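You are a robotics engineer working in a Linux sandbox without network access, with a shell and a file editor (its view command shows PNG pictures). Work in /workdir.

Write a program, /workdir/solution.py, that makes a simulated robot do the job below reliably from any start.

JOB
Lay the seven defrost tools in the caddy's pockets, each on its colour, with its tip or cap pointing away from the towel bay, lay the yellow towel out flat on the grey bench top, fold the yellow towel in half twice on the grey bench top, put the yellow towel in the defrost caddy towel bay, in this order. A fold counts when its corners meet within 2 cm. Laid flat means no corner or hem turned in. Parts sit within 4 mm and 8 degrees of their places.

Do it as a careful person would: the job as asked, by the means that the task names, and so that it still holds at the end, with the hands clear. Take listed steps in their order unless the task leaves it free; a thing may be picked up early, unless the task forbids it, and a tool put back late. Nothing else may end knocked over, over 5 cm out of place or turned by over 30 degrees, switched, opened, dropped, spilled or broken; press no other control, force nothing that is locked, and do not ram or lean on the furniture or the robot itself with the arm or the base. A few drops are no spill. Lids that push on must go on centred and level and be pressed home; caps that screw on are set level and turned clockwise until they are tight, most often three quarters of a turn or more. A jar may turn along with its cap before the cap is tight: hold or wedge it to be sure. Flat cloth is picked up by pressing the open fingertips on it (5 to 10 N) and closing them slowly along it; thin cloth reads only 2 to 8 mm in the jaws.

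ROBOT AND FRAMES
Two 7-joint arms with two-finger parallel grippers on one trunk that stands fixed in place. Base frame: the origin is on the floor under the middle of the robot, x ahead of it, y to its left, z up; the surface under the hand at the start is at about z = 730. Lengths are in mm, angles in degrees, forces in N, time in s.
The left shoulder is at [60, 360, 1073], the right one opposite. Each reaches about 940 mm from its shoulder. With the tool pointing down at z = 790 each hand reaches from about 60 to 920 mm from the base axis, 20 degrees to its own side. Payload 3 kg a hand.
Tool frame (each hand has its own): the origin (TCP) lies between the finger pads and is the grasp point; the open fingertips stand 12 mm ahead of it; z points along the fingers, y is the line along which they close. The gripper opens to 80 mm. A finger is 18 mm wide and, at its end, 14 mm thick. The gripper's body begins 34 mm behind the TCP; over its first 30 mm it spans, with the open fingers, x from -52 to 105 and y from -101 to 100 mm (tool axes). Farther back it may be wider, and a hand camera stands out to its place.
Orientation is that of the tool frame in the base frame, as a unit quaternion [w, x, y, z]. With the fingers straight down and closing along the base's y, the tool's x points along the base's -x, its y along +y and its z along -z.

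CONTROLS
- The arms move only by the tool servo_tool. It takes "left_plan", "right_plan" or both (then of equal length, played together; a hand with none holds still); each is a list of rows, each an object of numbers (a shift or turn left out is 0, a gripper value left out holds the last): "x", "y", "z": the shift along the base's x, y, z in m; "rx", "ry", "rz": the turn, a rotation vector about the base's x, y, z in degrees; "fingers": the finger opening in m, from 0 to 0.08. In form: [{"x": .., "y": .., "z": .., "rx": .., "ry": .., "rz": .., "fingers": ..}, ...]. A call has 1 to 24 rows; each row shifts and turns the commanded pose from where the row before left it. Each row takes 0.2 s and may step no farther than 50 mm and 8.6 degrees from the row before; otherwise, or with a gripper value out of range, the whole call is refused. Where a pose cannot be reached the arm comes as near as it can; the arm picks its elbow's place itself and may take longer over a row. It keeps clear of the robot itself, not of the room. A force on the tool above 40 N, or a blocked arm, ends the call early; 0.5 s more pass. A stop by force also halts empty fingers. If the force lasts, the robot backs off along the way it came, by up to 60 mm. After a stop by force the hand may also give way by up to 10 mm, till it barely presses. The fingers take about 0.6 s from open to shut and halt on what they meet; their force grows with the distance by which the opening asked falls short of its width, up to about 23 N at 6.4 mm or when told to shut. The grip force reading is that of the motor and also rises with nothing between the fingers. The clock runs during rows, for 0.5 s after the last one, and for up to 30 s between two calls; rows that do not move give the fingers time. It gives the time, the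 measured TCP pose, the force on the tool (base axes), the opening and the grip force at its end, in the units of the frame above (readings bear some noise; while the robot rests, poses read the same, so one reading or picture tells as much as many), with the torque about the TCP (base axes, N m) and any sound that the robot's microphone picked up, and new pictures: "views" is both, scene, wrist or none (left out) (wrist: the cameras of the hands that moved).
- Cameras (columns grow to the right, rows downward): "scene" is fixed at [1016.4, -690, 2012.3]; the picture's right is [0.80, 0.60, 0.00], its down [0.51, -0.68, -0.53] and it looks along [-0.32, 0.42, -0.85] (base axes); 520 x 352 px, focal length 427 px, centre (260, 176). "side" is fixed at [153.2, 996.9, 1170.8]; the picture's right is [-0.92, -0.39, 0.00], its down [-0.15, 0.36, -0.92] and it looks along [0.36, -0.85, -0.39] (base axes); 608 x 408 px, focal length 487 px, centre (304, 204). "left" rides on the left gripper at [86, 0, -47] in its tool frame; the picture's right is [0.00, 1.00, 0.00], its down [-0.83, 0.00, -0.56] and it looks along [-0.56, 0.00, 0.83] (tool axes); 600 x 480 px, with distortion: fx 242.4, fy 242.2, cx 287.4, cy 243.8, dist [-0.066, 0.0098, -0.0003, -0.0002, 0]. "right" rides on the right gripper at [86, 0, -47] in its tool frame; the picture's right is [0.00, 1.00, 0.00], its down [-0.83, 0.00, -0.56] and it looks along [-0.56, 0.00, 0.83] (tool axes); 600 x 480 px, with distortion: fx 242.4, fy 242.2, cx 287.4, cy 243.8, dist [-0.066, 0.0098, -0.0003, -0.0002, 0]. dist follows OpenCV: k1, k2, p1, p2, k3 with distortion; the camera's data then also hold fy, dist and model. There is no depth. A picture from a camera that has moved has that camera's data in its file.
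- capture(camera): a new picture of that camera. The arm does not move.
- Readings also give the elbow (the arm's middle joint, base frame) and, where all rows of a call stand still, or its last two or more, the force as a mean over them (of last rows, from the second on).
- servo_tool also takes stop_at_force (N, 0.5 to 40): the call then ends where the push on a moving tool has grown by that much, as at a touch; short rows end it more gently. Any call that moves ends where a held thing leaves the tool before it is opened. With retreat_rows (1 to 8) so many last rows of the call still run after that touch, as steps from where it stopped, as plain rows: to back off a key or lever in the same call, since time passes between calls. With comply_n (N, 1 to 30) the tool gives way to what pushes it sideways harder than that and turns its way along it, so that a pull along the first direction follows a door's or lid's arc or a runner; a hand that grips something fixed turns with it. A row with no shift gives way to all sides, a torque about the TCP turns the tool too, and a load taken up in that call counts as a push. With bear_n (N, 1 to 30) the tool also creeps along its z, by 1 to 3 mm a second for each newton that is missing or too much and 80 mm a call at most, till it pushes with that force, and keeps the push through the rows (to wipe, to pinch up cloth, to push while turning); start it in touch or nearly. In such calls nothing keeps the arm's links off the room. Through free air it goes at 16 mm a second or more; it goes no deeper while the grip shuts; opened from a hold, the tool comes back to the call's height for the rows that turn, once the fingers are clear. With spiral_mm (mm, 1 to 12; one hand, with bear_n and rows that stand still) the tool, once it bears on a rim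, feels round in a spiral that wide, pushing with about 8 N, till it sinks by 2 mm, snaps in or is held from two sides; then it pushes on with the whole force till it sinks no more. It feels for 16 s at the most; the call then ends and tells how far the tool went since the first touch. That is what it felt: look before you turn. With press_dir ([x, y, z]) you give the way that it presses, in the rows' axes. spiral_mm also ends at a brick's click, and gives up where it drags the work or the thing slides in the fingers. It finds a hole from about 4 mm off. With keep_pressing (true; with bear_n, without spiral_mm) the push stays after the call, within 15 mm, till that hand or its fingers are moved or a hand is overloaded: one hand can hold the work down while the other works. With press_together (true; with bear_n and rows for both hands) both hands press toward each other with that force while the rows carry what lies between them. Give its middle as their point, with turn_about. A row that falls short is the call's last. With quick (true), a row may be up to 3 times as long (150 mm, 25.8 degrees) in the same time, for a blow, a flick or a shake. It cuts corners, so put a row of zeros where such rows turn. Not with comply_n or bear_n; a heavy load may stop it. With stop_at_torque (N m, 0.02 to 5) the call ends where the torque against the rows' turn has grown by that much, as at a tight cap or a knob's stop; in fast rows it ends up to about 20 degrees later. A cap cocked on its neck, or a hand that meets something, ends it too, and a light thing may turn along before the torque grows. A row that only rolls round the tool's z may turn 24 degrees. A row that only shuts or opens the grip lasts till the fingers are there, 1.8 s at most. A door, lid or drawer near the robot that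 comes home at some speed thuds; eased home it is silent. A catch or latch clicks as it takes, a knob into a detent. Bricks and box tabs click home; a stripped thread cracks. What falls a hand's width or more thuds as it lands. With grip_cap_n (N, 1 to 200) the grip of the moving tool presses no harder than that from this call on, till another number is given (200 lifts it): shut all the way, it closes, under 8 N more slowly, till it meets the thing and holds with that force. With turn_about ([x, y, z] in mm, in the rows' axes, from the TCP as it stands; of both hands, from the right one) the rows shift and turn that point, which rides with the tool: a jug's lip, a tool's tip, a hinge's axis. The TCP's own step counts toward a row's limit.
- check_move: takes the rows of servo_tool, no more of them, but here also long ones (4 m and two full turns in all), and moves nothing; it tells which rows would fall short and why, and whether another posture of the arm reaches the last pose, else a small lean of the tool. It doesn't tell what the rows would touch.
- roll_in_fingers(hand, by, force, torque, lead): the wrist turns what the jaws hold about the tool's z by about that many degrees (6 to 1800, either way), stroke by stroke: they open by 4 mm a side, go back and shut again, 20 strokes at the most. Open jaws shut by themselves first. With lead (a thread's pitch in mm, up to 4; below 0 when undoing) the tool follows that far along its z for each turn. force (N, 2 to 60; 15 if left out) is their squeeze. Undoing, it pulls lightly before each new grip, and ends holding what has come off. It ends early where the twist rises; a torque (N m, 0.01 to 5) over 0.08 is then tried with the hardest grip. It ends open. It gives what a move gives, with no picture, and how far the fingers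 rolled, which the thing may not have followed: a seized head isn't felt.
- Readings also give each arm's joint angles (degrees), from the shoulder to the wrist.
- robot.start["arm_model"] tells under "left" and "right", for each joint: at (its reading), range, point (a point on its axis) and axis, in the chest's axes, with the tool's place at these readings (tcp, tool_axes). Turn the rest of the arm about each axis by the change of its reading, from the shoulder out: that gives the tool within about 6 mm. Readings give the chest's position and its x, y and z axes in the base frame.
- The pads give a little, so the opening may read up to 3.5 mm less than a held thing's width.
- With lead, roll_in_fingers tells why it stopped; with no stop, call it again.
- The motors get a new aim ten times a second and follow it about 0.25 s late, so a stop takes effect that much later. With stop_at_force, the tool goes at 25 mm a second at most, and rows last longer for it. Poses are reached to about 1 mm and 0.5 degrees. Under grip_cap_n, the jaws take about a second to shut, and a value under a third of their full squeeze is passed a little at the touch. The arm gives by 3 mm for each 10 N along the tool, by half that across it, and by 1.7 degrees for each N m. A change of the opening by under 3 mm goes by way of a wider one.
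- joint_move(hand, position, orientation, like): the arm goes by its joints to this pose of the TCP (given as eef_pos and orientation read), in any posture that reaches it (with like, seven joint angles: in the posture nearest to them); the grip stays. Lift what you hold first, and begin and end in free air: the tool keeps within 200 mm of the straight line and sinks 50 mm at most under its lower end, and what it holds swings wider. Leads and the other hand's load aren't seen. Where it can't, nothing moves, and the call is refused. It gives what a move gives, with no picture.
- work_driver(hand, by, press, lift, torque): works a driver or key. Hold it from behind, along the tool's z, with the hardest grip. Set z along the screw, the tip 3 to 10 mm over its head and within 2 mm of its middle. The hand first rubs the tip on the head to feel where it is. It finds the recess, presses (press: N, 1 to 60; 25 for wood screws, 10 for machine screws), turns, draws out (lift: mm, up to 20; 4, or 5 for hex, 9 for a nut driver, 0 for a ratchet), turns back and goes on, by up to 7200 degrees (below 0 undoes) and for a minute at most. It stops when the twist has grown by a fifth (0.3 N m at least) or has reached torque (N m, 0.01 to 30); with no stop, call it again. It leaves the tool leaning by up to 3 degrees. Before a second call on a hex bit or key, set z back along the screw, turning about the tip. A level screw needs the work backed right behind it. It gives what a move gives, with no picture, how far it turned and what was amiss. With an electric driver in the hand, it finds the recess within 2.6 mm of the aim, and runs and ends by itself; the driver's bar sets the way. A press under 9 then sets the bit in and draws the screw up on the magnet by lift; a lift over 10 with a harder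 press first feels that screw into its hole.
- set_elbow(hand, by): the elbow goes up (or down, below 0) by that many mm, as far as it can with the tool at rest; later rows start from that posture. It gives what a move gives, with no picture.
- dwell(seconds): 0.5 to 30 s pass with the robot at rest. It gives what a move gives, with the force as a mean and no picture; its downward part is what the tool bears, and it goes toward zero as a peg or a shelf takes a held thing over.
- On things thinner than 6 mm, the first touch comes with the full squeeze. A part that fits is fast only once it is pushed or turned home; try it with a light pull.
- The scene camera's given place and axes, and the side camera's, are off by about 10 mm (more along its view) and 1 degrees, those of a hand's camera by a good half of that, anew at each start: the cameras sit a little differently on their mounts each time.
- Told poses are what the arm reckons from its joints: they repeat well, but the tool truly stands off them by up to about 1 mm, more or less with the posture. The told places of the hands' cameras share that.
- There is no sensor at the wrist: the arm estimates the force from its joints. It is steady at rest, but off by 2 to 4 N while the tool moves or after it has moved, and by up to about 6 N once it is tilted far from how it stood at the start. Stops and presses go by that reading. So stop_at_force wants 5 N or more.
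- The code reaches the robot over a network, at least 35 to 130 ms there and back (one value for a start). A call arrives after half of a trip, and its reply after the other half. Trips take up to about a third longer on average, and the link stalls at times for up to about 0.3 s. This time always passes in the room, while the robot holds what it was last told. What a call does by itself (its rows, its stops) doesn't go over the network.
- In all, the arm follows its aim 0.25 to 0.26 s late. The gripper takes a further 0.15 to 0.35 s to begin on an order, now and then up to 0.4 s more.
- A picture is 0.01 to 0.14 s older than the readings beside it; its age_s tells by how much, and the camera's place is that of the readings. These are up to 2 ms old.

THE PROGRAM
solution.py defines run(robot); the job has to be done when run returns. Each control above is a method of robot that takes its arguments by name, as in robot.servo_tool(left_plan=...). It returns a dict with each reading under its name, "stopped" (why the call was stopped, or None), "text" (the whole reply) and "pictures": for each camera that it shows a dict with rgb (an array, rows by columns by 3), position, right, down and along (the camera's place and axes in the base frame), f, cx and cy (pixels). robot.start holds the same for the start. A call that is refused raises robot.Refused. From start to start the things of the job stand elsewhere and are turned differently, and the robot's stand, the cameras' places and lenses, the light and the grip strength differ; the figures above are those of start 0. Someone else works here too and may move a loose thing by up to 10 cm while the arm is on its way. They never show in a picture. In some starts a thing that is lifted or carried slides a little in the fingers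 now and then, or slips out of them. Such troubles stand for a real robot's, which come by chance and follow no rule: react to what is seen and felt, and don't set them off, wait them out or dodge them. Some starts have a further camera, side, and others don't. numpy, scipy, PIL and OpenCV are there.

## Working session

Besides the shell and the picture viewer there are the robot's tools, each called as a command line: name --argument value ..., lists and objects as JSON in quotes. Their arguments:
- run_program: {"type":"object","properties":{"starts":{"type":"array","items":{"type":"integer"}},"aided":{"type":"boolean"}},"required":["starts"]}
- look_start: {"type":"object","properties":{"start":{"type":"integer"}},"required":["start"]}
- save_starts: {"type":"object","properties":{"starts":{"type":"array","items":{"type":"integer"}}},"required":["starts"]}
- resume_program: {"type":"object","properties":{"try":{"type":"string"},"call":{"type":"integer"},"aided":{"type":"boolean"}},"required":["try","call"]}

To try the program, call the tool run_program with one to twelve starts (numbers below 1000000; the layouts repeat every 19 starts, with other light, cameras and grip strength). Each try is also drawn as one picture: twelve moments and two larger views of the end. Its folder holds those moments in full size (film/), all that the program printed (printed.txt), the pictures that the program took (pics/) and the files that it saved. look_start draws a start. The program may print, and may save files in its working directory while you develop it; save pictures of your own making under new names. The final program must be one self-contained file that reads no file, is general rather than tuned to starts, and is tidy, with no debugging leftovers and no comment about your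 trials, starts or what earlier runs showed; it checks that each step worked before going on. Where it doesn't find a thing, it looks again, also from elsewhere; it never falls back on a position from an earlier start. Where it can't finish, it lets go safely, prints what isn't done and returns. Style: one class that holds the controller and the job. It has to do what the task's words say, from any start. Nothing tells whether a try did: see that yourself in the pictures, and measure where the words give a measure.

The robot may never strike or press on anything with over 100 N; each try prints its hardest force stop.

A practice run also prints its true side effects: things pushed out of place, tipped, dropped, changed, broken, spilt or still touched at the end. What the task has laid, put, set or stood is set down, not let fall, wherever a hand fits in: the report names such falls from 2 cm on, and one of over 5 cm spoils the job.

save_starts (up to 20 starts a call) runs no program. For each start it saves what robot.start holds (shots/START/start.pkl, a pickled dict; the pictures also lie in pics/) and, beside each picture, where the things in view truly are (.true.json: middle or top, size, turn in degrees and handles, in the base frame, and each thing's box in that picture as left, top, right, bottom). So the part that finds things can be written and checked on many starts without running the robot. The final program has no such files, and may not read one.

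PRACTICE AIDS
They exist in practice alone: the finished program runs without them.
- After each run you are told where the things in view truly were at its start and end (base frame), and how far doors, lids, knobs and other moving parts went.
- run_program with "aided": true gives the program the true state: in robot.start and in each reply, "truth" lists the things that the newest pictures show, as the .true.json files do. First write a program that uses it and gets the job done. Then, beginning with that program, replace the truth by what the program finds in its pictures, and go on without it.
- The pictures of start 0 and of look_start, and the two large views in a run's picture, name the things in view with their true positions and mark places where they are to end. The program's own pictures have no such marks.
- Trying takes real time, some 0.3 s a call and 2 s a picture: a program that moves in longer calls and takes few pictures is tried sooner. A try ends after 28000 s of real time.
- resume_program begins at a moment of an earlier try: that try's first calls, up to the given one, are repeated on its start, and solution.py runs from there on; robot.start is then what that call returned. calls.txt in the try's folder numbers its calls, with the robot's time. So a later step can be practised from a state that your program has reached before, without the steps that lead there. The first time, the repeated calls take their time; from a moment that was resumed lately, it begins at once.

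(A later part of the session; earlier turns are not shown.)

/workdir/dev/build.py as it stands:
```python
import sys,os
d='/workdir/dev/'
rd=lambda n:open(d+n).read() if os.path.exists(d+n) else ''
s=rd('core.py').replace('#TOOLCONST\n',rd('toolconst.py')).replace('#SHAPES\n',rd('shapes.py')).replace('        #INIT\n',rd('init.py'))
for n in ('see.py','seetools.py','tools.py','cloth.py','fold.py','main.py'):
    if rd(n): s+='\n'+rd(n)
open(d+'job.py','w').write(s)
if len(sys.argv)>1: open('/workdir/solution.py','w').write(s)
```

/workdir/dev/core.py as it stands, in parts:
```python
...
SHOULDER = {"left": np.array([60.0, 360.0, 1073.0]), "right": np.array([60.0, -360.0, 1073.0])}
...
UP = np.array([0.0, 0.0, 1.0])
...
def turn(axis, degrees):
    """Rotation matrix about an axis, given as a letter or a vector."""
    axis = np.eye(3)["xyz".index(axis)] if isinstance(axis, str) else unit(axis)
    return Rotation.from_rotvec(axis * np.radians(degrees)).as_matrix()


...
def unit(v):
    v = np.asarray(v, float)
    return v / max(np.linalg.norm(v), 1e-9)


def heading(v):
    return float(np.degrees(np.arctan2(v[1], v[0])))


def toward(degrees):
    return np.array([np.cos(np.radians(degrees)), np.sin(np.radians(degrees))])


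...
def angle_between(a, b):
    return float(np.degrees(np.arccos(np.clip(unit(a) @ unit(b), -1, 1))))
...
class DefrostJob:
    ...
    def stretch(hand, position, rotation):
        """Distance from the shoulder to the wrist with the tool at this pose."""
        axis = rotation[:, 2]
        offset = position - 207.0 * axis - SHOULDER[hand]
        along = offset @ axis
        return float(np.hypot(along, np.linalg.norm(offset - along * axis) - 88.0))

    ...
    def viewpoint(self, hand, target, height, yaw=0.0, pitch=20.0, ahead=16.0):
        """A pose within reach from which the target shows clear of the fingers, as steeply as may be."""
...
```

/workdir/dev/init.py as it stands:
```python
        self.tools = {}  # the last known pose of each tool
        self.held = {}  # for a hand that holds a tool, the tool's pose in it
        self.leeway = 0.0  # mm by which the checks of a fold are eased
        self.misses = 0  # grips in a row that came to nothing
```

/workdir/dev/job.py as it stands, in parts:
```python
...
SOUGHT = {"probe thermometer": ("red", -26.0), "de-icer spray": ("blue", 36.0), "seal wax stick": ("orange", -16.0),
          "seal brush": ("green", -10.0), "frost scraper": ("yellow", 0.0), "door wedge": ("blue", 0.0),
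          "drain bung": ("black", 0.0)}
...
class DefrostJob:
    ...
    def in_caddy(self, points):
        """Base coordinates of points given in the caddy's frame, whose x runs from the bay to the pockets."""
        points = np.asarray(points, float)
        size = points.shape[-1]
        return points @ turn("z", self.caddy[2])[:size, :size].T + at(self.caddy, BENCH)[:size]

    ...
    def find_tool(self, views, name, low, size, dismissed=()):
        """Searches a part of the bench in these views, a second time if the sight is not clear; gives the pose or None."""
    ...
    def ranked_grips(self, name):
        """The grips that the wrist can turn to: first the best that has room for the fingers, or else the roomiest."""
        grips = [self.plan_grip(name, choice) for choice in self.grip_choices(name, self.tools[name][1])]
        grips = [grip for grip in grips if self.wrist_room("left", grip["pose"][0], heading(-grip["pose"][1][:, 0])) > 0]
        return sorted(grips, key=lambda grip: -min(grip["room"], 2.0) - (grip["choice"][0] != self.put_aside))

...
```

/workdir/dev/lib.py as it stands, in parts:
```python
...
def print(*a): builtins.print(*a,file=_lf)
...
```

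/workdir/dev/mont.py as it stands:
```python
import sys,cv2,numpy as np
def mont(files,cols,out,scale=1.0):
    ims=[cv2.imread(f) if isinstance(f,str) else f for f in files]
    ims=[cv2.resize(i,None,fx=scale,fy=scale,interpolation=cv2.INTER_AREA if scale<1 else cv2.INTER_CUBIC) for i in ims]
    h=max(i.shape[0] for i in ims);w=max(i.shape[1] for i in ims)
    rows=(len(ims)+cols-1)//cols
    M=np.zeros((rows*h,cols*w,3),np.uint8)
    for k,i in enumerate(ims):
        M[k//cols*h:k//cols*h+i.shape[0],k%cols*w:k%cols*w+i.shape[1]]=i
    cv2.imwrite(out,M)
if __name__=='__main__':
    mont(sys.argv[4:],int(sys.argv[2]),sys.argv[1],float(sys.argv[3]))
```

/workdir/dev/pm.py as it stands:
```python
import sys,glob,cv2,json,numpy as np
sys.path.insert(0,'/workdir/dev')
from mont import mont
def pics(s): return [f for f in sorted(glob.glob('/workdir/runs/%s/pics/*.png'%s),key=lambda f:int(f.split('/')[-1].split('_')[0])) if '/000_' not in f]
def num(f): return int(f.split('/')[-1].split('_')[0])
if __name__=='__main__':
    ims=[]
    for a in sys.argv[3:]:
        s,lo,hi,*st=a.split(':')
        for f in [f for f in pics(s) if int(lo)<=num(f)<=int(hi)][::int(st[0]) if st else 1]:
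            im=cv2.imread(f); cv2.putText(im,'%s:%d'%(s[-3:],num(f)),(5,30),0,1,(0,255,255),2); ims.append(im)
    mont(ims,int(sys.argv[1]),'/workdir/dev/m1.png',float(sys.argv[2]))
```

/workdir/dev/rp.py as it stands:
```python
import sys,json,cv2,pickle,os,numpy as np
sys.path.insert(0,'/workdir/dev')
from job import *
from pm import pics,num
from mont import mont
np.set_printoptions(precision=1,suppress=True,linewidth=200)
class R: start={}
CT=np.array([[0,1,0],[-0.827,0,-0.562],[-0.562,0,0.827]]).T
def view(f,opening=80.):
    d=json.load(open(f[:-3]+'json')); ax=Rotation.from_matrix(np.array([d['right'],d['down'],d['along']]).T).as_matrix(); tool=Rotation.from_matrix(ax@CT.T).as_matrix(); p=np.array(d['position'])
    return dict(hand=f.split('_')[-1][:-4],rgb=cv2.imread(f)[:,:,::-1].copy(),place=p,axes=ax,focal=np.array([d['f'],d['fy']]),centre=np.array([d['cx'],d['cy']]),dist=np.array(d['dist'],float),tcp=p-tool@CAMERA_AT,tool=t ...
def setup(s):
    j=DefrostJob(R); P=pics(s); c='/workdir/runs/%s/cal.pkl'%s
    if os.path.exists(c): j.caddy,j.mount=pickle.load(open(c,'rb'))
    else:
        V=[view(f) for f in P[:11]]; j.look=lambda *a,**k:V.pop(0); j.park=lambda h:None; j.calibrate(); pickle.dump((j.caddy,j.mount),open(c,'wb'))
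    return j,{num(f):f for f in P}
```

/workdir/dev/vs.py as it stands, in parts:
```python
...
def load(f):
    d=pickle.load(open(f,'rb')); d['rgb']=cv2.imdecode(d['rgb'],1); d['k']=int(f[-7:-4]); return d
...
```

View /workdir/dev/m2.png

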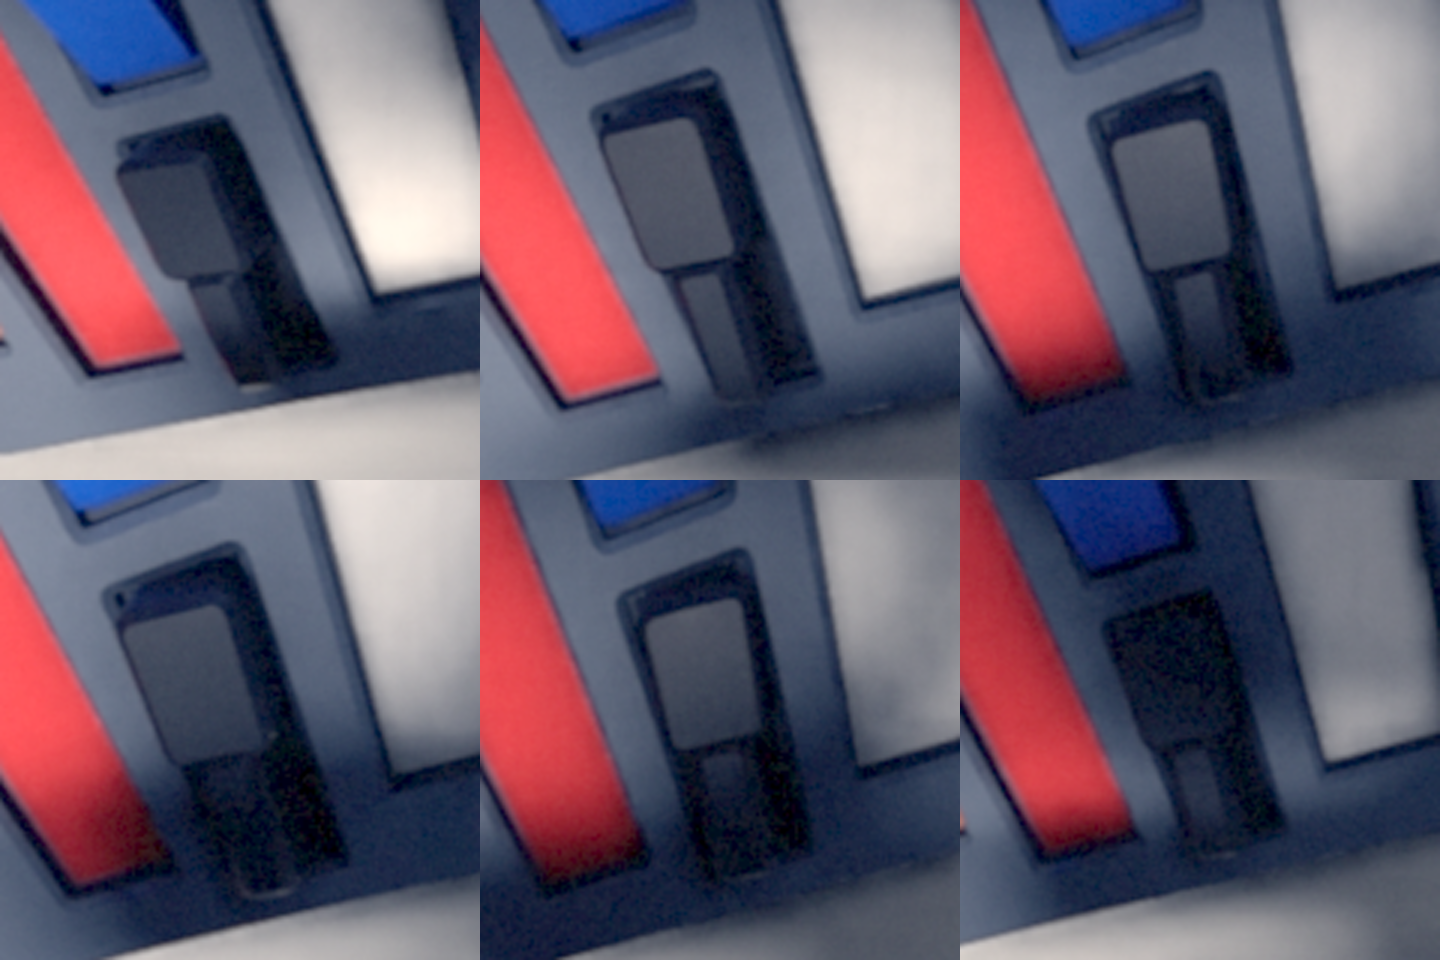

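```bash
cd /workdir/dev; cat > t44.py <<'E'
from rp import *
import job
from multiprocessing import Pool
def work(s):
    j,P=setup('053_start%d'%s); K=sorted(P); V=[view(P[k]) for k in K[11:15]]; low=j.in_caddy((0.,290.))-(290.,260.); R=[]
    for e in (1e4,228.):
        job.BENCH_EDGE=e; j.tools={}
        for n in SOUGHT:
            p=j.find_tool(V,n,low,(600.,520.))
            if p is not None: j.tools[n]=p
        R.append(dict(j.tools))
    return s,len(R[0]),len(R[1]),[(n,R[0].get(n,[0])[0],R[1].get(n,[0])[0]) for n in SOUGHT if (n in R[0])!=(n in R[1]) or n in R[0] and np.linalg.norm(R[0][n][0]-R[1][n][0])>2]
with Pool(2) as p:
    for r in p.map(work,range(100,112)): print(r)
E
time timeout 200 python3 t44.py; cd ..; python3 -m pyflakes solution.py 2>&1 | head; diff dev/solution_053.py solution.py; cp solution.py dev/solution_054.py
```

```text
(100, 7, 7, [])
(101, 7, 7, [('drain bung', array([250.1, 336. , 748.1]), array([273. , 359.3, 730.3]))])
(102, 7, 7, [])
(103, 7, 7, [])
(104, 7, 7, [])
(105, 7, 7, [])
(106, 7, 7, [])
(107, 7, 7, [])
(108, 7, 7, [])
(109, 7, 7, [])
(110, 7, 7, [])
(111, 7, 7, [])
python3.13: No module named pyflakes
19a20
> BENCH_EDGE = 228.0  # from the caddy's middle; the dark floor shows beyond it
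288c289
<     def has_drifted(self, hand):
---
>     def has_drifted(self, hand, most=50.0):
291c292
<         return abs(joints[0] - self.bearing(hand)) > 50.0 or abs(joints[2]) > 50.0
---
>         return abs(joints[0] - self.bearing(hand)) > most or abs(joints[2]) > most
293c294
<     def park(self, hand):
---
>     def park(self, hand, drift=50.0):
298c299
<         if self.has_drifted(hand):
---
>         if self.has_drifted(hand, drift):
669a671,673
>             eye = self.camera(view)[0]
>             behind = eye[0] + (low[0] + scale * np.arange(len(both)) - eye[0]) * (eye[2] - BENCH) / (eye[2] - floor - 17)
>             both[behind < self.caddy[0] - BENCH_EDGE] = 0.0
676,677c680,682
<             if len(cells) >= 20 and max(sides) * scale < 170.0:
<                 middle = low + scale * np.array(middle)
---
>             middle = low + scale * np.array(middle)
>             x, y = self.from_caddy(middle)
>             if len(cells) >= 20 and max(sides) * scale < 170.0 and not (x > 182.0 and y < 140.0):  # not the leaflet
790a796
>         self.tools.pop(name, None)
1633a1640,1642
>         for hand in HANDS:
>             if self.has_drifted(hand, 25.0):  # the arms will work close together
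>                 self.park(hand, 25.0)
1652c1661
<         if gap > VISIBLE_GAP + self.leeway:
---
>         if gap > min(VISIBLE_GAP + self.leeway, 20.0):
1678,1679c1687,1688
<         for attempt in range(10):
<             self.leeway = max(0.0, 2.0 * (attempt - 5))
---
>         for attempt, leeway in enumerate((0.0, 0.0, 1.0, 2.5, 12.0)):
>             self.leeway = leeway
real	1m32.934s
user	2m30.790s
sys	0m4.286s
```

```bash
cd /workdir/dev; cat > t45.py <<'E'
from rp import *
N='drain bung'
j,P=setup('053_start101'); ks=[]
for k in sorted(P):
    d=json.load(open(P[k][:-3]+'json'))
    if 'left' in P[k] and k>25 and np.linalg.norm(np.array(d['position'])[:2]-(274,360))<130 and d['position'][2]<960: ks.append(k)
print(ks)
for a,b in [(a,b) for a,b in zip(ks,ks[1:]) if b-a<=3][:4]:
    V=[view(P[a]),view(P[b])]; p=j.find_tool(V,N,np.array([273.,359.])-150,(300.,300.)); print(a,b,V[0]['tcp'],V[1]['tcp'],p and (p[0],heading(p[1][:,0]),p[1][2]))
j.tools={N:(np.array([273.,359.,730.]),turn('z',67))}
for g in j.ranked_grips(N): print(g['choice'][0].__name__,g['room'],g['pose'][0],j.stretch('left',*g['pose']),j.stretch('left',g['pose'][0]-48*g['pose'][1][:,2],g['pose'][1]),angle_between(-g['pose'][1][:,2],UP))
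E
python3 t45.py
```

```text
[122]
put_in_pocket 4.262330669880811 [273.6 351.5 754.8] 215.65324098600803 214.40934495983973 17.999999999999986
put_aside 4.262330669880811 [273.6 351.5 754.8] 215.65324098600803 214.40934495983973 17.999999999999986
put_aside 9.499999999999996 [276.3 359.  751.6] 212.78451252900103 208.60386425010955 15.999999999999995
```

```bash
cd /workdir/dev; uniq -c ../runs/053_start101/printed.txt; cat > t46.py <<'E'
from rp import *
N='drain bung'
j,P=setup('053_start101')
print([(k,tuple(int(a) for a in view(P[k])['tcp'])) for k in sorted(P) if 15<k<245])
for place in ((273.,359.),(250.,336.)):
  for h in (175,195,215):
    for w in (1,-1):
        place=np.array(place); t=place+w*toward(heading(place-SHOULDER['left'][:2])+90)*70
        line=t-SHOULDER['left'][:2]; t=SHOULDER['left'][:2]+unit(line)*np.clip(np.linalg.norm(line),235,820)
        p,r=j.viewpoint('left',t,h,heading(line),20.,14.); print(place,h,w,p,j.stretch('left',p,r))
E
python3 t46.py
```

```text
     18 With the drain bung: the drain bung was not found.
      1 With the towel: the corners lie 18 mm apart in the bay.
      1 With the towel: the corners do not meet after fold 1.
      1 With the towel: the corners lie 19 mm apart in the bay.
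      1 With the towel: the corners lie 16 mm apart in the bay.
      1 Not done: the drain bung is not in its pocket.
[(18, (623, 204, 1076)), (22, (539, 128, 935)), (24, (524, -41, 976)), (26, (555, 115, 1041)), (29, (568, 84, 976)), (33, (429, 379, 927)), (36, (599, 378, 927)), (38, (599, 528, 927)), (40, (429, 528, 927)), (43, (463, 612, 833)), (45, (524, 460, 832)), (48, (445, 527, 800)), (56, (575, 245, 815)), (64, (638, 425, 851)), (67, (631, 581, 832)), (69, (579, 506, 803)), (77, (575, 157, 815)), (85, (661, 306, 851)), (87, (685, 459, 832)), (90, (628, 375, 805)), (103, (429, 66, 832)), (105, (507, 210, 832)), (107, (409, 168, 801)), (114, (581, 113, 815)), (122, (423, 430, 832)), (124, (351, 586, 831)), (127, (330, 484, 804)), (133, (584, 288, 815)), (141, (596, 380, 832)), (143, (567, 535, 832)), (146, (519, 438, 804)), (152, (579, 335, 815)), (160, (581, 246, 832)), (162, (591, 407, 832)), (164, (593, 219, 832)), (167, (578, 435, 832)), (169, (523, 322, 796)), (181, (496, 208, 833)), (183, (417, 66, 832)), (185, (556, 143, 832)), (188, (357, 127, 832)), (190, (421, 168, 799)), (203, (500, 209, 832)), (205, (421, 67, 832)), (207, (406, 160, 801)), (220, (430, 66, 832)), (222, (508, 210, 833)), (224, (403, 168, 801)), (230, (539, 199, 815)), (238, (675, 222, 891)), (240, (691, 350, 891)), (243, (676, 212, 911))]
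[273. 359.] 175 1 [344.6 452.1 831.4] 287.7335486641755
[273. 359.] 175 -1 [343.7 265.3 831.4] 287.7335486641754
[273. 359.] 195 1 [344.5 452.  851.4] 287.1791928988455
[273. 359.] 195 -1 [343.7 265.3 851.4] 287.17919289884543
[273. 359.] 215 1 [344.5 452.  871.4] 288.01595856657275
[273. 359.] 215 -1 [343.6 265.3 871.4] 288.0159585665728
[250. 336.] 175 1 [351.6 426.7 831.4] 287.7335486641754
[250. 336.] 175 -1 [325.9 222.9 831.4] 287.73354866417543
[250. 336.] 195 1 [351.5 426.7 851.4] 287.1791928988455
[250. 336.] 195 -1 [325.8 222.9 851.4] 287.1791928988455
[250. 336.] 215 1 [351.5 426.6 871.4] 288.0159585665728
[250. 336.] 215 -1 [325.7 223.  871.4] 288.01595856657275
```

```bash
cd /workdir/dev; sed -i 's/x > 182.0 and y < 140.0/x > 182.0 and y < 160.0/' seetools.py; python3 build.py x; cd ..; python3 -c "import solution"; cp solution.py dev/solution_054.py; grep -n "y < 160" solution.py; rm -rf __pycache__
```

```text
682:            if len(cells) >= 20 and max(sides) * scale < 170.0 and not (x > 182.0 and y < 160.0):  # not the leaflet
```

run_program --starts '[112,113,114,115,116,117,118,119,120,121]' --aided false

```text
start 112: the program ran to its end; ended at 1967 s after 923 calls; force stops 3, the hardest at 40 N; side effects: none; picture: runs/054_start112/film.png
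truly, at the start (base frame, mm): frost scraper middle [615.0, 365.0, 748.0], turned 0.0 degrees; seal brush middle [429.0, 402.0, 753.0], turned 6.0 degrees; de-icer spray middle [493.0, 392.0, 749.0], turned 174.0 degrees; drain bung middle [569.0, 476.0, 740.0], turned -18.0 degrees; door wedge middle [737.0, 524.0, 742.0], turned -180.0 degrees; probe thermometer middle [726.0, 449.0, 746.0], turned 110.0 degrees; seal wax stick middle [381.0, 373.0, 740.0], turned 177.0 degrees; yellow towel middle [798.0, -447.0, 757.0], its own corners [[706.0, -404.0, 735.0], [810.0, -463.0, 733.0], [891.0, -542.0, 733.0], [721.0, -422.0, 752.0]], 21% lying open; grey bench top top [775.0, -325.0, 730.0], turned -90.0 degrees; defrost caddy towel bay top [513.0, 120.0, 734.0], turned -90.0 degrees; defrost caddy middle [585.0, 120.0, 742.0], turned -90.0 degrees; tool board middle [585.0, 365.0, 734.0], turned -90.0 degrees; leaflet middle [932.0, 175.0, 863.0], turned -79.0 degrees
truly, at the end (base frame, mm): frost scraper middle [684.0, 229.0, 756.0], turned -90.0 degrees; seal brush middle [684.0, 182.0, 761.0], turned -90.0 degrees; de-icer spray middle [684.0, 139.0, 757.0], turned -90.0 degrees; drain bung middle [717.0, 93.0, 757.0], turned -90.0 degrees; door wedge middle [648.0, 91.0, 758.0], turned -90.0 degrees; probe thermometer middle [684.0, 51.0, 756.0], turned -90.0 degrees; seal wax stick middle [684.0, 7.0, 756.0], turned -90.0 degrees; yellow towel middle [506.0, 120.0, 749.0], its own corners [[562.0, 215.0, 743.0], [569.0, 221.0, 749.0], [578.0, 211.0, 755.0], [569.0, 205.0, 737.0]], 24% lying open; grey bench top top [775.0, -325.0, 730.0], turned -90.0 degrees; defrost caddy towel bay top [513.0, 120.0, 734.0], turned -90.0 degrees; tool board middle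 [585.0, 365.0, 734.0], turned -90.0 degrees
With the door wedge: it slipped from the fingers.
While laying the towel out: the towel slipped from the fingers.
With the towel: the corners do not meet after fold 1.
With the towel: the corners do not meet after fold 1.
While laying the towel out: the towel could not be pinched.
With the towel: the corners do not meet after fold 1.
The tools and the towel are packed.

start 113: the program ran to its end; ended at 592 s after 331 calls; force stops 2, the hardest at 40 N; side effects: none; picture: runs/054_start113/film.png
truly, at the start (base frame, mm): frost scraper middle [649.0, 404.0, 748.0], turned 73.0 degrees; seal brush middle [331.0, 458.0, 745.0], turned -2.0 degrees; de-icer spray middle [413.0, 455.0, 749.0], turned -141.0 degrees; drain bung middle [659.0, 499.0, 749.0], turned 27.0 degrees; door wedge middle [583.0, 582.0, 742.0], turned -105.0 degrees; probe thermometer middle [412.0, 618.0, 740.0], turned -76.0 degrees; seal wax stick middle [503.0, 465.0, 748.0], turned 0.0 degrees; yellow towel middle [718.0, -285.0, 758.0], its own corners [[677.0, -190.0, 736.0], [720.0, -312.0, 733.0], [732.0, -424.0, 733.0], [674.0, -233.0, 758.0]], 20% lying open; grey bench top top [725.0, -225.0, 730.0], turned -90.0 degrees; defrost caddy towel bay top [463.0, 220.0, 734.0], turned -90.0 degrees; defrost caddy middle [535.0, 220.0, 742.0], turned -90.0 degrees; tool board middle [535.0, 465.0, 734.0], turned -90.0 degrees
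truly, at the end (base frame, mm): frost scraper middle [635.0, 324.0, 756.0], turned -89.0 degrees; seal brush middle [636.0, 281.0, 761.0], turned -90.0 degrees; de-icer spray middle [634.0, 235.0, 757.0], turned -90.0 degrees; drain bung middle [668.0, 193.0, 757.0], turned -90.0 degrees; door wedge middle [598.0, 193.0, 758.0], turned -90.0 degrees; probe thermometer middle [635.0, 150.0, 756.0], turned -90.0 degrees; seal wax stick middle [634.0, 105.0, 756.0], turned -90.0 degrees; yellow towel middle [459.0, 222.0, 750.0], its own corners [[522.0, 324.0, 749.0], [511.0, 317.0, 743.0], [516.0, 314.0, 737.0], [527.0, 309.0, 760.0]], 24% lying open; grey bench top top [725.0, -225.0, 730.0], turned -90.0 degrees; defrost caddy towel bay top [463.0, 220.0, 734.0], turned -90.0 degrees; tool board middle [535.0, 465.0, 734.0], turned -90.0 degrees; defrost caddy middle [535.0, 220.0, 742.0], turned -90.0 degrees
The tools and the towel are packed.

start 114: the program ran to its end; ended at 1960 s after 857 calls; force stops 5, the hardest at 40 N; side effects: none; picture: runs/054_start114/film.png
truly, at the start (base frame, mm): frost scraper middle [599.0, 486.0, 748.0], turned -26.0 degrees; seal brush middle [326.0, 402.0, 739.0], turned 167.0 degrees; de-icer spray middle [448.0, 415.0, 749.0], turned 0.0 degrees; drain bung middle [346.0, 532.0, 741.0], turned 14.0 degrees; door wedge middle [517.0, 375.0, 750.0], turned 163.0 degrees; probe thermometer middle [678.0, 415.0, 748.0], turned 0.0 degrees; seal wax stick middle [502.0, 492.0, 748.0], turned 165.0 degrees; yellow towel middle [744.0, -425.0, 758.0], its own corners [[692.0, -334.0, 736.0], [745.0, -450.0, 733.0], [787.0, -548.0, 733.0], [691.0, -367.0, 760.0]], 19% lying open; grey bench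 top top [725.0, -275.0, 730.0], turned -90.0 degrees; defrost caddy towel bay top [463.0, 170.0, 734.0], turned -90.0 degrees; defrost caddy middle [535.0, 170.0, 742.0], turned -90.0 degrees; tool board middle [535.0, 415.0, 734.0], turned -90.0 degrees; leaflet middle [843.0, 115.0, 863.0], turned -90.0 degrees
truly, at the end (base frame, mm): frost scraper middle [636.0, 276.0, 756.0], turned -90.0 degrees; seal brush middle [467.0, 160.0, 749.0], turned -90.0 degrees; de-icer spray middle [634.0, 185.0, 757.0], turned -90.0 degrees; drain bung middle [423.0, 183.0, 744.0], turned 9.0 degrees; door wedge middle [599.0, 142.0, 758.0], turned -89.0 degrees; probe thermometer middle [637.0, 99.0, 756.0], turned -90.0 degrees; seal wax stick middle [635.0, 56.0, 756.0], turned -90.0 degrees; yellow towel middle [464.0, 176.0, 758.0], its own corners [[530.0, 261.0, 748.0], [523.0, 262.0, 742.0], [516.0, 259.0, 737.0], [532.0, 249.0, 756.0]], 22% lying open; grey bench top top [725.0, -275.0, 730.0], turned -90.0 degrees; defrost caddy towel bay top [463.0, 170.0, 734.0], turned -90.0 degrees; tool board middle [535.0, 415.0, 734.0], turned -90.0 degrees; defrost caddy middle [535.0, 170.0, 742.0], turned -90.0 degrees
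With the drain bung: it slipped from the fingers.
With the drain bung: the drain bung was not found.
With the de-icer spray: stopped in row 3 (left hand): the force on the tool passed its limit at 40 N (the readings are from after the stop); the commanded pose is now the measured one.
With the seal brush: stopped in row 3 (left hand): the force on the tool passed its limit at 40 N (the readings are from after the stop); the commanded pose is now the measured one.
With the seal brush: stopped in row 3 (left hand): the force on the tool passed its limit at 40 N (the readings are from after the stop); the commanded pose is now the measured one.
With the seal brush: the left hand did not get to its place.
With the seal brush: the left hand did not get to its place.
With the seal brush: the left hand did not get to its place.
With the seal brush: the left hand did not get to its place.
With the seal brush: the left hand did not get to its place.
With the drain bung: stopped in row 3 (left hand): the force on the tool passed its limit at 40 N (the readings are from after the stop); the commanded pose is now the measured one.
With the drain bung: it was not gripped squarely.
With the drain bung: the drain bung was not found.
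With the seal brush: the fingers met something beside it.
With the seal brush: the fingers met something beside it.
With the seal brush: the fingers met something beside it.
With the seal brush: the fingers met something beside it.
With the seal brush: the fingers met something beside it.
With the seal brush: the fingers met something beside it.
With the seal brush: the fingers met something beside it.
With the seal brush: the fingers met something beside it.
With the seal brush: the fingers met something beside it.
With the seal brush: the fingers met something beside it.
Not done: the drain bung is not in its pocket; the seal brush is not in its pocket.

start 115: the program ran to its end; ended at 1187 s after 574 calls; force stops 2, the hardest at 40 N; side effects: none; picture: runs/054_start115/film.png
truly, at the start (base frame, mm): frost scraper middle [565.0, 415.0, 748.0], turned 0.0 degrees; seal brush middle [334.0, 398.0, 748.0], turned 21.0 degrees; de-icer spray middle [448.0, 415.0, 749.0], turned 0.0 degrees; drain bung middle [637.0, 568.0, 741.0], turned -31.0 degrees; door wedge middle [625.0, 370.0, 750.0], turned 0.0 degrees; probe thermometer middle [678.0, 415.0, 748.0], turned 0.0 degrees; seal wax stick middle [503.0, 530.0, 740.0], turned 100.0 degrees; yellow towel middle [694.0, -405.0, 755.0], its own corners [[593.0, -375.0, 739.0], [705.0, -418.0, 733.0], [794.0, -495.0, 733.0], [617.0, -382.0, 749.0]], 22% lying open; grey bench top top [725.0, -275.0, 730.0], turned -90.0 degrees; defrost caddy towel bay top [463.0, 170.0, 734.0], turned -90.0 degrees; defrost caddy middle [535.0, 170.0, 742.0], turned -90.0 degrees; leaflet middle [883.0, 150.0, 863.0], turned -101.0 degrees; tool board middle [535.0, 415.0, 734.0], turned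 -90.0 degrees
truly, at the end (base frame, mm): frost scraper middle [634.0, 276.0, 756.0], turned -90.0 degrees; seal brush middle [635.0, 230.0, 761.0], turned -90.0 degrees; de-icer spray middle [634.0, 188.0, 757.0], turned -90.0 degrees; drain bung middle [668.0, 142.0, 757.0], turned -90.0 degrees; door wedge middle [598.0, 143.0, 758.0], turned -90.0 degrees; probe thermometer middle [636.0, 101.0, 756.0], turned -90.0 degrees; seal wax stick middle [634.0, 55.0, 756.0], turned -90.0 degrees; yellow towel middle [464.0, 171.0, 748.0], its own corners [[525.0, 260.0, 756.0], [525.0, 262.0, 737.0], [523.0, 273.0, 741.0], [531.0, 268.0, 751.0]], 25% lying open; grey bench top top [725.0, -275.0, 730.0], turned -90.0 degrees; defrost caddy towel bay top [463.0, 171.0, 734.0], turned -90.0 degrees; tool board middle [535.0, 415.0, 734.0], turned -90.0 degrees; defrost caddy middle [535.0, 171.0, 742.0], turned -90.0 degrees
With the towel: the corners do not meet after fold 2.
The tools and the towel are packed.

start 116: the program ran to its end; ended at 1165 s after 582 calls; force stops 5, the hardest at 40 N; side effects: none; picture: runs/054_start116/film.png
truly, at the start (base frame, mm): frost scraper middle [553.0, 417.0, 748.0], turned 2.0 degrees; seal brush middle [385.0, 411.0, 753.0], turned 2.0 degrees; de-icer spray middle [437.0, 413.0, 749.0], turned 2.0 degrees; drain bung middle [626.0, 390.0, 749.0], turned 138.0 degrees; door wedge middle [557.0, 557.0, 742.0], turned 136.0 degrees; probe thermometer middle [398.0, 555.0, 740.0], turned -85.0 degrees; seal wax stick middle [635.0, 484.0, 748.0], turned 68.0 degrees; yellow towel middle [681.0, -336.0, 758.0], its own corners [[629.0, -246.0, 734.0], [684.0, -361.0, 733.0], [724.0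, -459.0, 733.0], [626.0, -274.0, 753.0]], 19% lying open; grey bench top top [725.0, -275.0, 730.0], turned -90.0 degrees; defrost caddy towel bay top [463.0, 170.0, 734.0], turned -90.0 degrees; defrost caddy middle [535.0, 170.0, 742.0], turned -90.0 degrees; leaflet middle [856.0, 183.0, 863.0], turned -96.0 degrees; tool board middle [523.0, 416.0, 734.0], turned -88.0 degrees
truly, at the end (base frame, mm): frost scraper middle [635.0, 277.0, 756.0], turned -90.0 degrees; seal brush middle [634.0, 230.0, 761.0], turned -91.0 degrees; de-icer spray middle [634.0, 187.0, 757.0], turned -90.0 degrees; drain bung middle [668.0, 141.0, 757.0], turned -89.0 degrees; door wedge middle [598.0, 143.0, 758.0], turned -90.0 degrees; probe thermometer middle [634.0, 101.0, 756.0], turned -90.0 degrees; seal wax stick middle [635.0, 56.0, 756.0], turned -90.0 degrees; yellow towel middle [459.0, 171.0, 749.0], its own corners [[524.0, 271.0, 748.0], [516.0, 264.0, 743.0], [513.0, 263.0, 737.0], [529.0, 259.0, 756.0]], 25% lying open; grey bench top top [725.0, -275.0, 730.0], turned -90.0 degrees; defrost caddy towel bay top [463.0, 171.0, 734.0], turned -90.0 degrees; tool board middle [523.0, 416.0, 734.0], turned -88.0 degrees; defrost caddy middle [535.0, 171.0, 742.0], turned -90.0 degrees
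With the door wedge: it is not where it was seen.
While laying the towel out: the towel slipped from the fingers.
With the towel: the corners lie 20 mm apart in the bay.
The tools and the towel are packed.

start 117: the program ran to its end; ended at 757 s after 388 calls; force stops 0; side effects: none; picture: runs/054_start117/film.png
truly, at the start (base frame, mm): frost scraper middle [665.0, 415.0, 748.0], turned 0.0 degrees; seal brush middle [488.0, 460.0, 753.0], turned -112.0 degrees; de-icer spray middle [583.0, 536.0, 745.0], turned 7.0 degrees; drain bung middle [745.0, 564.0, 741.0], turned -163.0 degrees; door wedge middle [684.0, 539.0, 742.0], turned -11.0 degrees; probe thermometer middle [778.0, 415.0, 748.0], turned 0.0 degrees; seal wax stick middle [565.0, 396.0, 748.0], turned -84.0 degrees; yellow towel middle [786.0, -356.0, 759.0], its own corners [[733.0, -265.0, 736.0], [789.0, -380.0, 733.0], [832.0, -476.0, 733.0], [734.0, -309.0, 770.0]], 20% lying open; grey bench top top [825.0, -275.0, 730.0], turned -90.0 degrees; defrost caddy towel bay top [563.0, 170.0, 734.0], turned -90.0 degrees; defrost caddy middle [635.0, 170.0, 742.0], turned -90.0 degrees; tool board middle [635.0, 415.0, 734.0], turned -90.0 degrees
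truly, at the end (base frame, mm): frost scraper middle [736.0, 277.0, 756.0], turned -90.0 degrees; seal brush middle [735.0, 232.0, 761.0], turned -90.0 degrees; de-icer spray middle [734.0, 187.0, 757.0], turned -90.0 degrees; drain bung middle [768.0, 142.0, 757.0], turned -90.0 degrees; door wedge middle [700.0, 142.0, 758.0], turned -89.0 degrees; probe thermometer middle [735.0, 98.0, 756.0], turned -90.0 degrees; seal wax stick middle [734.0, 56.0, 756.0], turned -90.0 degrees; yellow towel middle [558.0, 169.0, 750.0], its own corners [[626.0, 262.0, 758.0], [615.0, 253.0, 737.0], [616.0, 261.0, 742.0], [619.0, 273.0, 748.0]], 23% lying open; grey bench top top [825.0, -275.0, 730.0], turned -90.0 degrees; defrost caddy towel bay top [563.0, 170.0, 734.0], turned -90.0 degrees; tool board middle [635.0, 415.0, 734.0], turned -90.0 degrees
While laying the towel out: the towel slipped from the fingers.
The tools and the towel are packed.

start 118: the program ran to its end; ended at 669 s after 360 calls; force stops 4, the hardest at 40 N; side effects: none; picture: runs/054_start118/film.png
truly, at the start (base frame, mm): frost scraper middle [664.0, 406.0, 748.0], turned 1.0 degrees; seal brush middle [485.0, 459.0, 753.0], turned -88.0 degrees; de-icer spray middle [560.0, 580.0, 741.0], turned 36.0 degrees; drain bung middle [724.0, 447.0, 749.0], turned 1.0 degrees; door wedge middle [450.0, 406.0, 747.0], turned 141.0 degrees; probe thermometer middle [777.0, 408.0, 748.0], turned 1.0 degrees; seal wax stick middle [602.0, 405.0, 748.0], turned 1.0 degrees; yellow towel middle [850.0, -343.0, 758.0], its own corners [[813.0, -245.0, 736.0], [851.0, -368.0, 733.0], [877.0, -471.0, 734.0], [804.0, -284.0, 762.0]], 19% lying open; grey bench top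 top [825.0, -275.0, 730.0], turned -90.0 degrees; defrost caddy towel bay top [563.0, 170.0, 734.0], turned -90.0 degrees; defrost caddy middle [635.0, 170.0, 742.0], turned -90.0 degrees; tool board middle [634.0, 406.0, 734.0], turned -89.0 degrees; leaflet middle [996.0, 232.0, 863.0], turned -81.0 degrees
truly, at the end (base frame, mm): frost scraper middle [735.0, 276.0, 756.0], turned -90.0 degrees; seal brush middle [735.0, 229.0, 761.0], turned -91.0 degrees; de-icer spray middle [734.0, 184.0, 757.0], turned -90.0 degrees; drain bung middle [768.0, 139.0, 757.0], turned -90.0 degrees; door wedge middle [699.0, 140.0, 758.0], turned -88.0 degrees; probe thermometer middle [736.0, 97.0, 756.0], turned -90.0 degrees; seal wax stick middle [734.0, 53.0, 756.0], turned -90.0 degrees; yellow towel middle [557.0, 171.0, 750.0], its own corners [[615.0, 268.0, 742.0], [621.0, 268.0, 748.0], [627.0, 258.0, 755.0], [611.0, 263.0, 737.0]], 23% lying open; grey bench top top [825.0, -275.0, 730.0], turned -90.0 degrees; defrost caddy towel bay top [563.0, 169.0, 734.0], turned -90.0 degrees; tool board middle [634.0, 406.0, 734.0], turned -89.0 degrees
The tools and the towel are packed.

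start 119: the program ran to its end; ended at 2096 s after 933 calls; force stops 2, the hardest at 40 N; side effects: none; picture: runs/054_start119/film.png
truly, at the start (base frame, mm): frost scraper middle [600.0, 390.0, 748.0], turned -163.0 degrees; seal brush middle [340.0, 407.0, 750.0], turned -41.0 degrees; de-icer spray middle [425.0, 493.0, 748.0], turned 3.0 degrees; drain bung middle [658.0, 543.0, 741.0], turned 93.0 degrees; door wedge middle [497.0, 380.0, 750.0], turned -17.0 degrees; probe thermometer middle [676.0, 413.0, 748.0], turned 1.0 degrees; seal wax stick middle [542.0, 564.0, 740.0], turned -69.0 degrees; yellow towel middle [633.0, -341.0, 757.0], its own corners [[545.0, -287.0, 736.0], [641.0, -359.0, 733.0], [712.0, -449.0, 733.0], [561.0, -300.0, 748.0]], 21% lying open; grey bench top top [725.0, -275.0, 730.0], turned -90.0 degrees; defrost caddy towel bay top [463.0, 170.0, 734.0], turned -90.0 degrees; defrost caddy middle [535.0, 170.0, 742.0], turned -90.0 degrees; tool board middle [533.0, 411.0, 734.0], turned -89.0 degrees; leaflet middle [862.0, 194.0, 863.0], turned -96.0 degrees
truly, at the end (base frame, mm): frost scraper middle [636.0, 277.0, 756.0], turned -90.0 degrees; seal brush middle [635.0, 231.0, 761.0], turned -90.0 degrees; de-icer spray middle [634.0, 189.0, 757.0], turned -90.0 degrees; drain bung middle [668.0, 141.0, 757.0], turned -90.0 degrees; door wedge middle [598.0, 143.0, 758.0], turned -90.0 degrees; probe thermometer middle [636.0, 101.0, 756.0], turned -90.0 degrees; seal wax stick middle [634.0, 55.0, 756.0], turned -90.0 degrees; yellow towel middle [463.0, 172.0, 748.0], its own corners [[529.0, 270.0, 749.0], [525.0, 267.0, 743.0], [531.0, 263.0, 737.0], [526.0, 256.0, 759.0]],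 25% lying open; grey bench top top [725.0, -275.0, 730.0], turned -90.0 degrees; defrost caddy towel bay top [463.0, 170.0, 734.0], turned -90.0 degrees; tool board middle [533.0, 411.0, 734.0], turned -89.0 degrees; defrost caddy middle [535.0, 170.0, 742.0], turned -90.0 degrees
With the drain bung: the drain bung was not found.
With the drain bung: the drain bung was not found.
While laying the towel out: the right hand did not get to its place.
With the towel: the corners lie 34 mm apart in the bay.
With the towel: the corners lie 19 mm apart in the bay.
Not done: the drain bung is not in its pocket.

start 120: the program ran to its end; ended at 723 s after 393 calls; force stops 0; side effects: none; picture: runs/054_start120/film.png
truly, at the start (base frame, mm): frost scraper middle [520.0, 448.0, 748.0], turned -2.0 degrees; seal brush middle [330.0, 485.0, 753.0], turned -178.0 degrees; de-icer spray middle [436.0, 515.0, 746.0], turned 144.0 degrees; drain bung middle [274.0, 360.0, 741.0], turned -22.0 degrees; door wedge middle [524.0, 320.0, 741.0], turned 142.0 degrees; probe thermometer middle [588.0, 493.0, 748.0], turned -155.0 degrees; seal wax stick middle [625.0, 380.0, 748.0], turned 49.0 degrees; yellow towel middle [568.0, -374.0, 757.0], its own corners [[483.0, -318.0, 737.0], [579.0, -388.0, 733.0], [643.0, -483.0, 733.0], [505.0, -344.0, 756.0]], 20% lying open; grey bench top top [675.0, -275.0, 730.0], turned -90.0 degrees; defrost caddy towel bay top [413.0, 170.0, 734.0], turned -90.0 degrees; defrost caddy middle [485.0, 170.0, 742.0], turned -90.0 degrees; tool board middle [485.0, 415.0, 734.0], turned -90.0 degrees; leaflet middle [809.0, 226.0, 863.0], turned -87.0 degrees
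truly, at the end (base frame, mm): frost scraper middle [586.0, 276.0, 756.0], turned -90.0 degrees; seal brush middle [587.0, 230.0, 761.0], turned -90.0 degrees; de-icer spray middle [584.0, 187.0, 757.0], turned -90.0 degrees; drain bung middle [618.0, 141.0, 757.0], turned -92.0 degrees; door wedge middle [549.0, 141.0, 758.0], turned -90.0 degrees; probe thermometer middle [585.0, 97.0, 756.0], turned -90.0 degrees; seal wax stick middle [584.0, 54.0, 756.0], turned -91.0 degrees; yellow towel middle [416.0, 171.0, 748.0], its own corners [[473.0, 277.0, 752.0], [467.0, 273.0, 745.0], [469.0, 266.0, 737.0], [473.0, 261.0, 758.0]], 25% lying open; grey bench top top [675.0, -275.0, 730.0], turned -90.0 degrees; defrost caddy towel bay top [413.0, 170.0, 734.0], turned -90.0 degrees; tool board middle [485.0, 415.0, 734.0], turned -90.0 degrees; defrost caddy middle [485.0, 170.0, 742.0], turned -90.0 degrees
The tools and the towel are packed.

start 121: the program ran to its end; ended at 3309 s after 1477 calls; force stops 4, the hardest at 42 N; side effects: none; picture: runs/054_start121/film.png
truly, at the start (base frame, mm): frost scraper middle [521.0, 335.0, 748.0], turned -177.0 degrees; seal brush middle [393.0, 512.0, 745.0], turned -86.0 degrees; de-icer spray middle [594.0, 539.0, 741.0], turned -47.0 degrees; drain bung middle [289.0, 369.0, 745.0], turned 106.0 degrees; door wedge middle [336.0, 295.0, 750.0], turned -117.0 degrees; probe thermometer middle [628.0, 365.0, 748.0], turned 0.0 degrees; seal wax stick middle [404.0, 361.0, 748.0], turned -105.0 degrees; yellow towel middle [685.0, -401.0, 758.0], its own corners [[587.0, -367.0, 736.0], [700.0, -411.0, 733.0], [789.0, -486.0, 733.0], [613.0, -383.0, 753.0]], 21% lying open; grey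 bench top top [675.0, -325.0, 730.0], turned -90.0 degrees; defrost caddy towel bay top [413.0, 120.0, 734.0], turned -90.0 degrees; defrost caddy middle [485.0, 120.0, 742.0], turned -90.0 degrees; leaflet middle [833.0, 93.0, 863.0], turned -101.0 degrees; tool board middle [485.0, 365.0, 734.0], turned -90.0 degrees
truly, at the end (base frame, mm): frost scraper middle [585.0, 227.0, 756.0], turned -90.0 degrees; seal brush middle [584.0, 180.0, 761.0], turned -90.0 degrees; de-icer spray middle [584.0, 135.0, 757.0], turned -90.0 degrees; drain bung middle [612.0, 89.0, 761.0], turned -87.0 degrees; door wedge middle [548.0, 90.0, 758.0], turned -89.0 degrees; probe thermometer middle [587.0, 48.0, 756.0], turned -91.0 degrees; seal wax stick middle [585.0, 5.0, 756.0], turned -89.0 degrees; yellow towel middle [412.0, 120.0, 749.0], its own corners [[478.0, 205.0, 737.0], [489.0, 203.0, 761.0], [477.0, 221.0, 754.0], [474.0, 212.0, 746.0]], 25% lying open; grey bench top top [675.0, -325.0, 730.0], turned -90.0 degrees; defrost caddy towel bay top [413.0, 120.0, 734.0], turned -90.0 degrees; tool board middle [485.0, 365.0, 734.0], turned -90.0 degrees
With the drain bung: the drain bung was not found.
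With the drain bung: the drain bung was not found.
While laying the towel out: the right hand did not get to its place.
With the towel: not all layers could be pinched.
With the towel: the corners lie 21 mm apart in the bay.
While laying the towel out: stopped in row 13 (right hand): the held thing left the tool; the commanded pose is now the measured one.
With the towel: the right hand did not get to its place.
With the towel: the corners lie 19 mm apart in the bay.
While laying the towel out: stopped in row 11 (right hand): the held thing left the tool; the commanded pose is now the measured one.
With the towel: the corners lie 24 mm apart in the bay.
Not done: the drain bung is not in its pocket; the towel is not folded in the bay.
```

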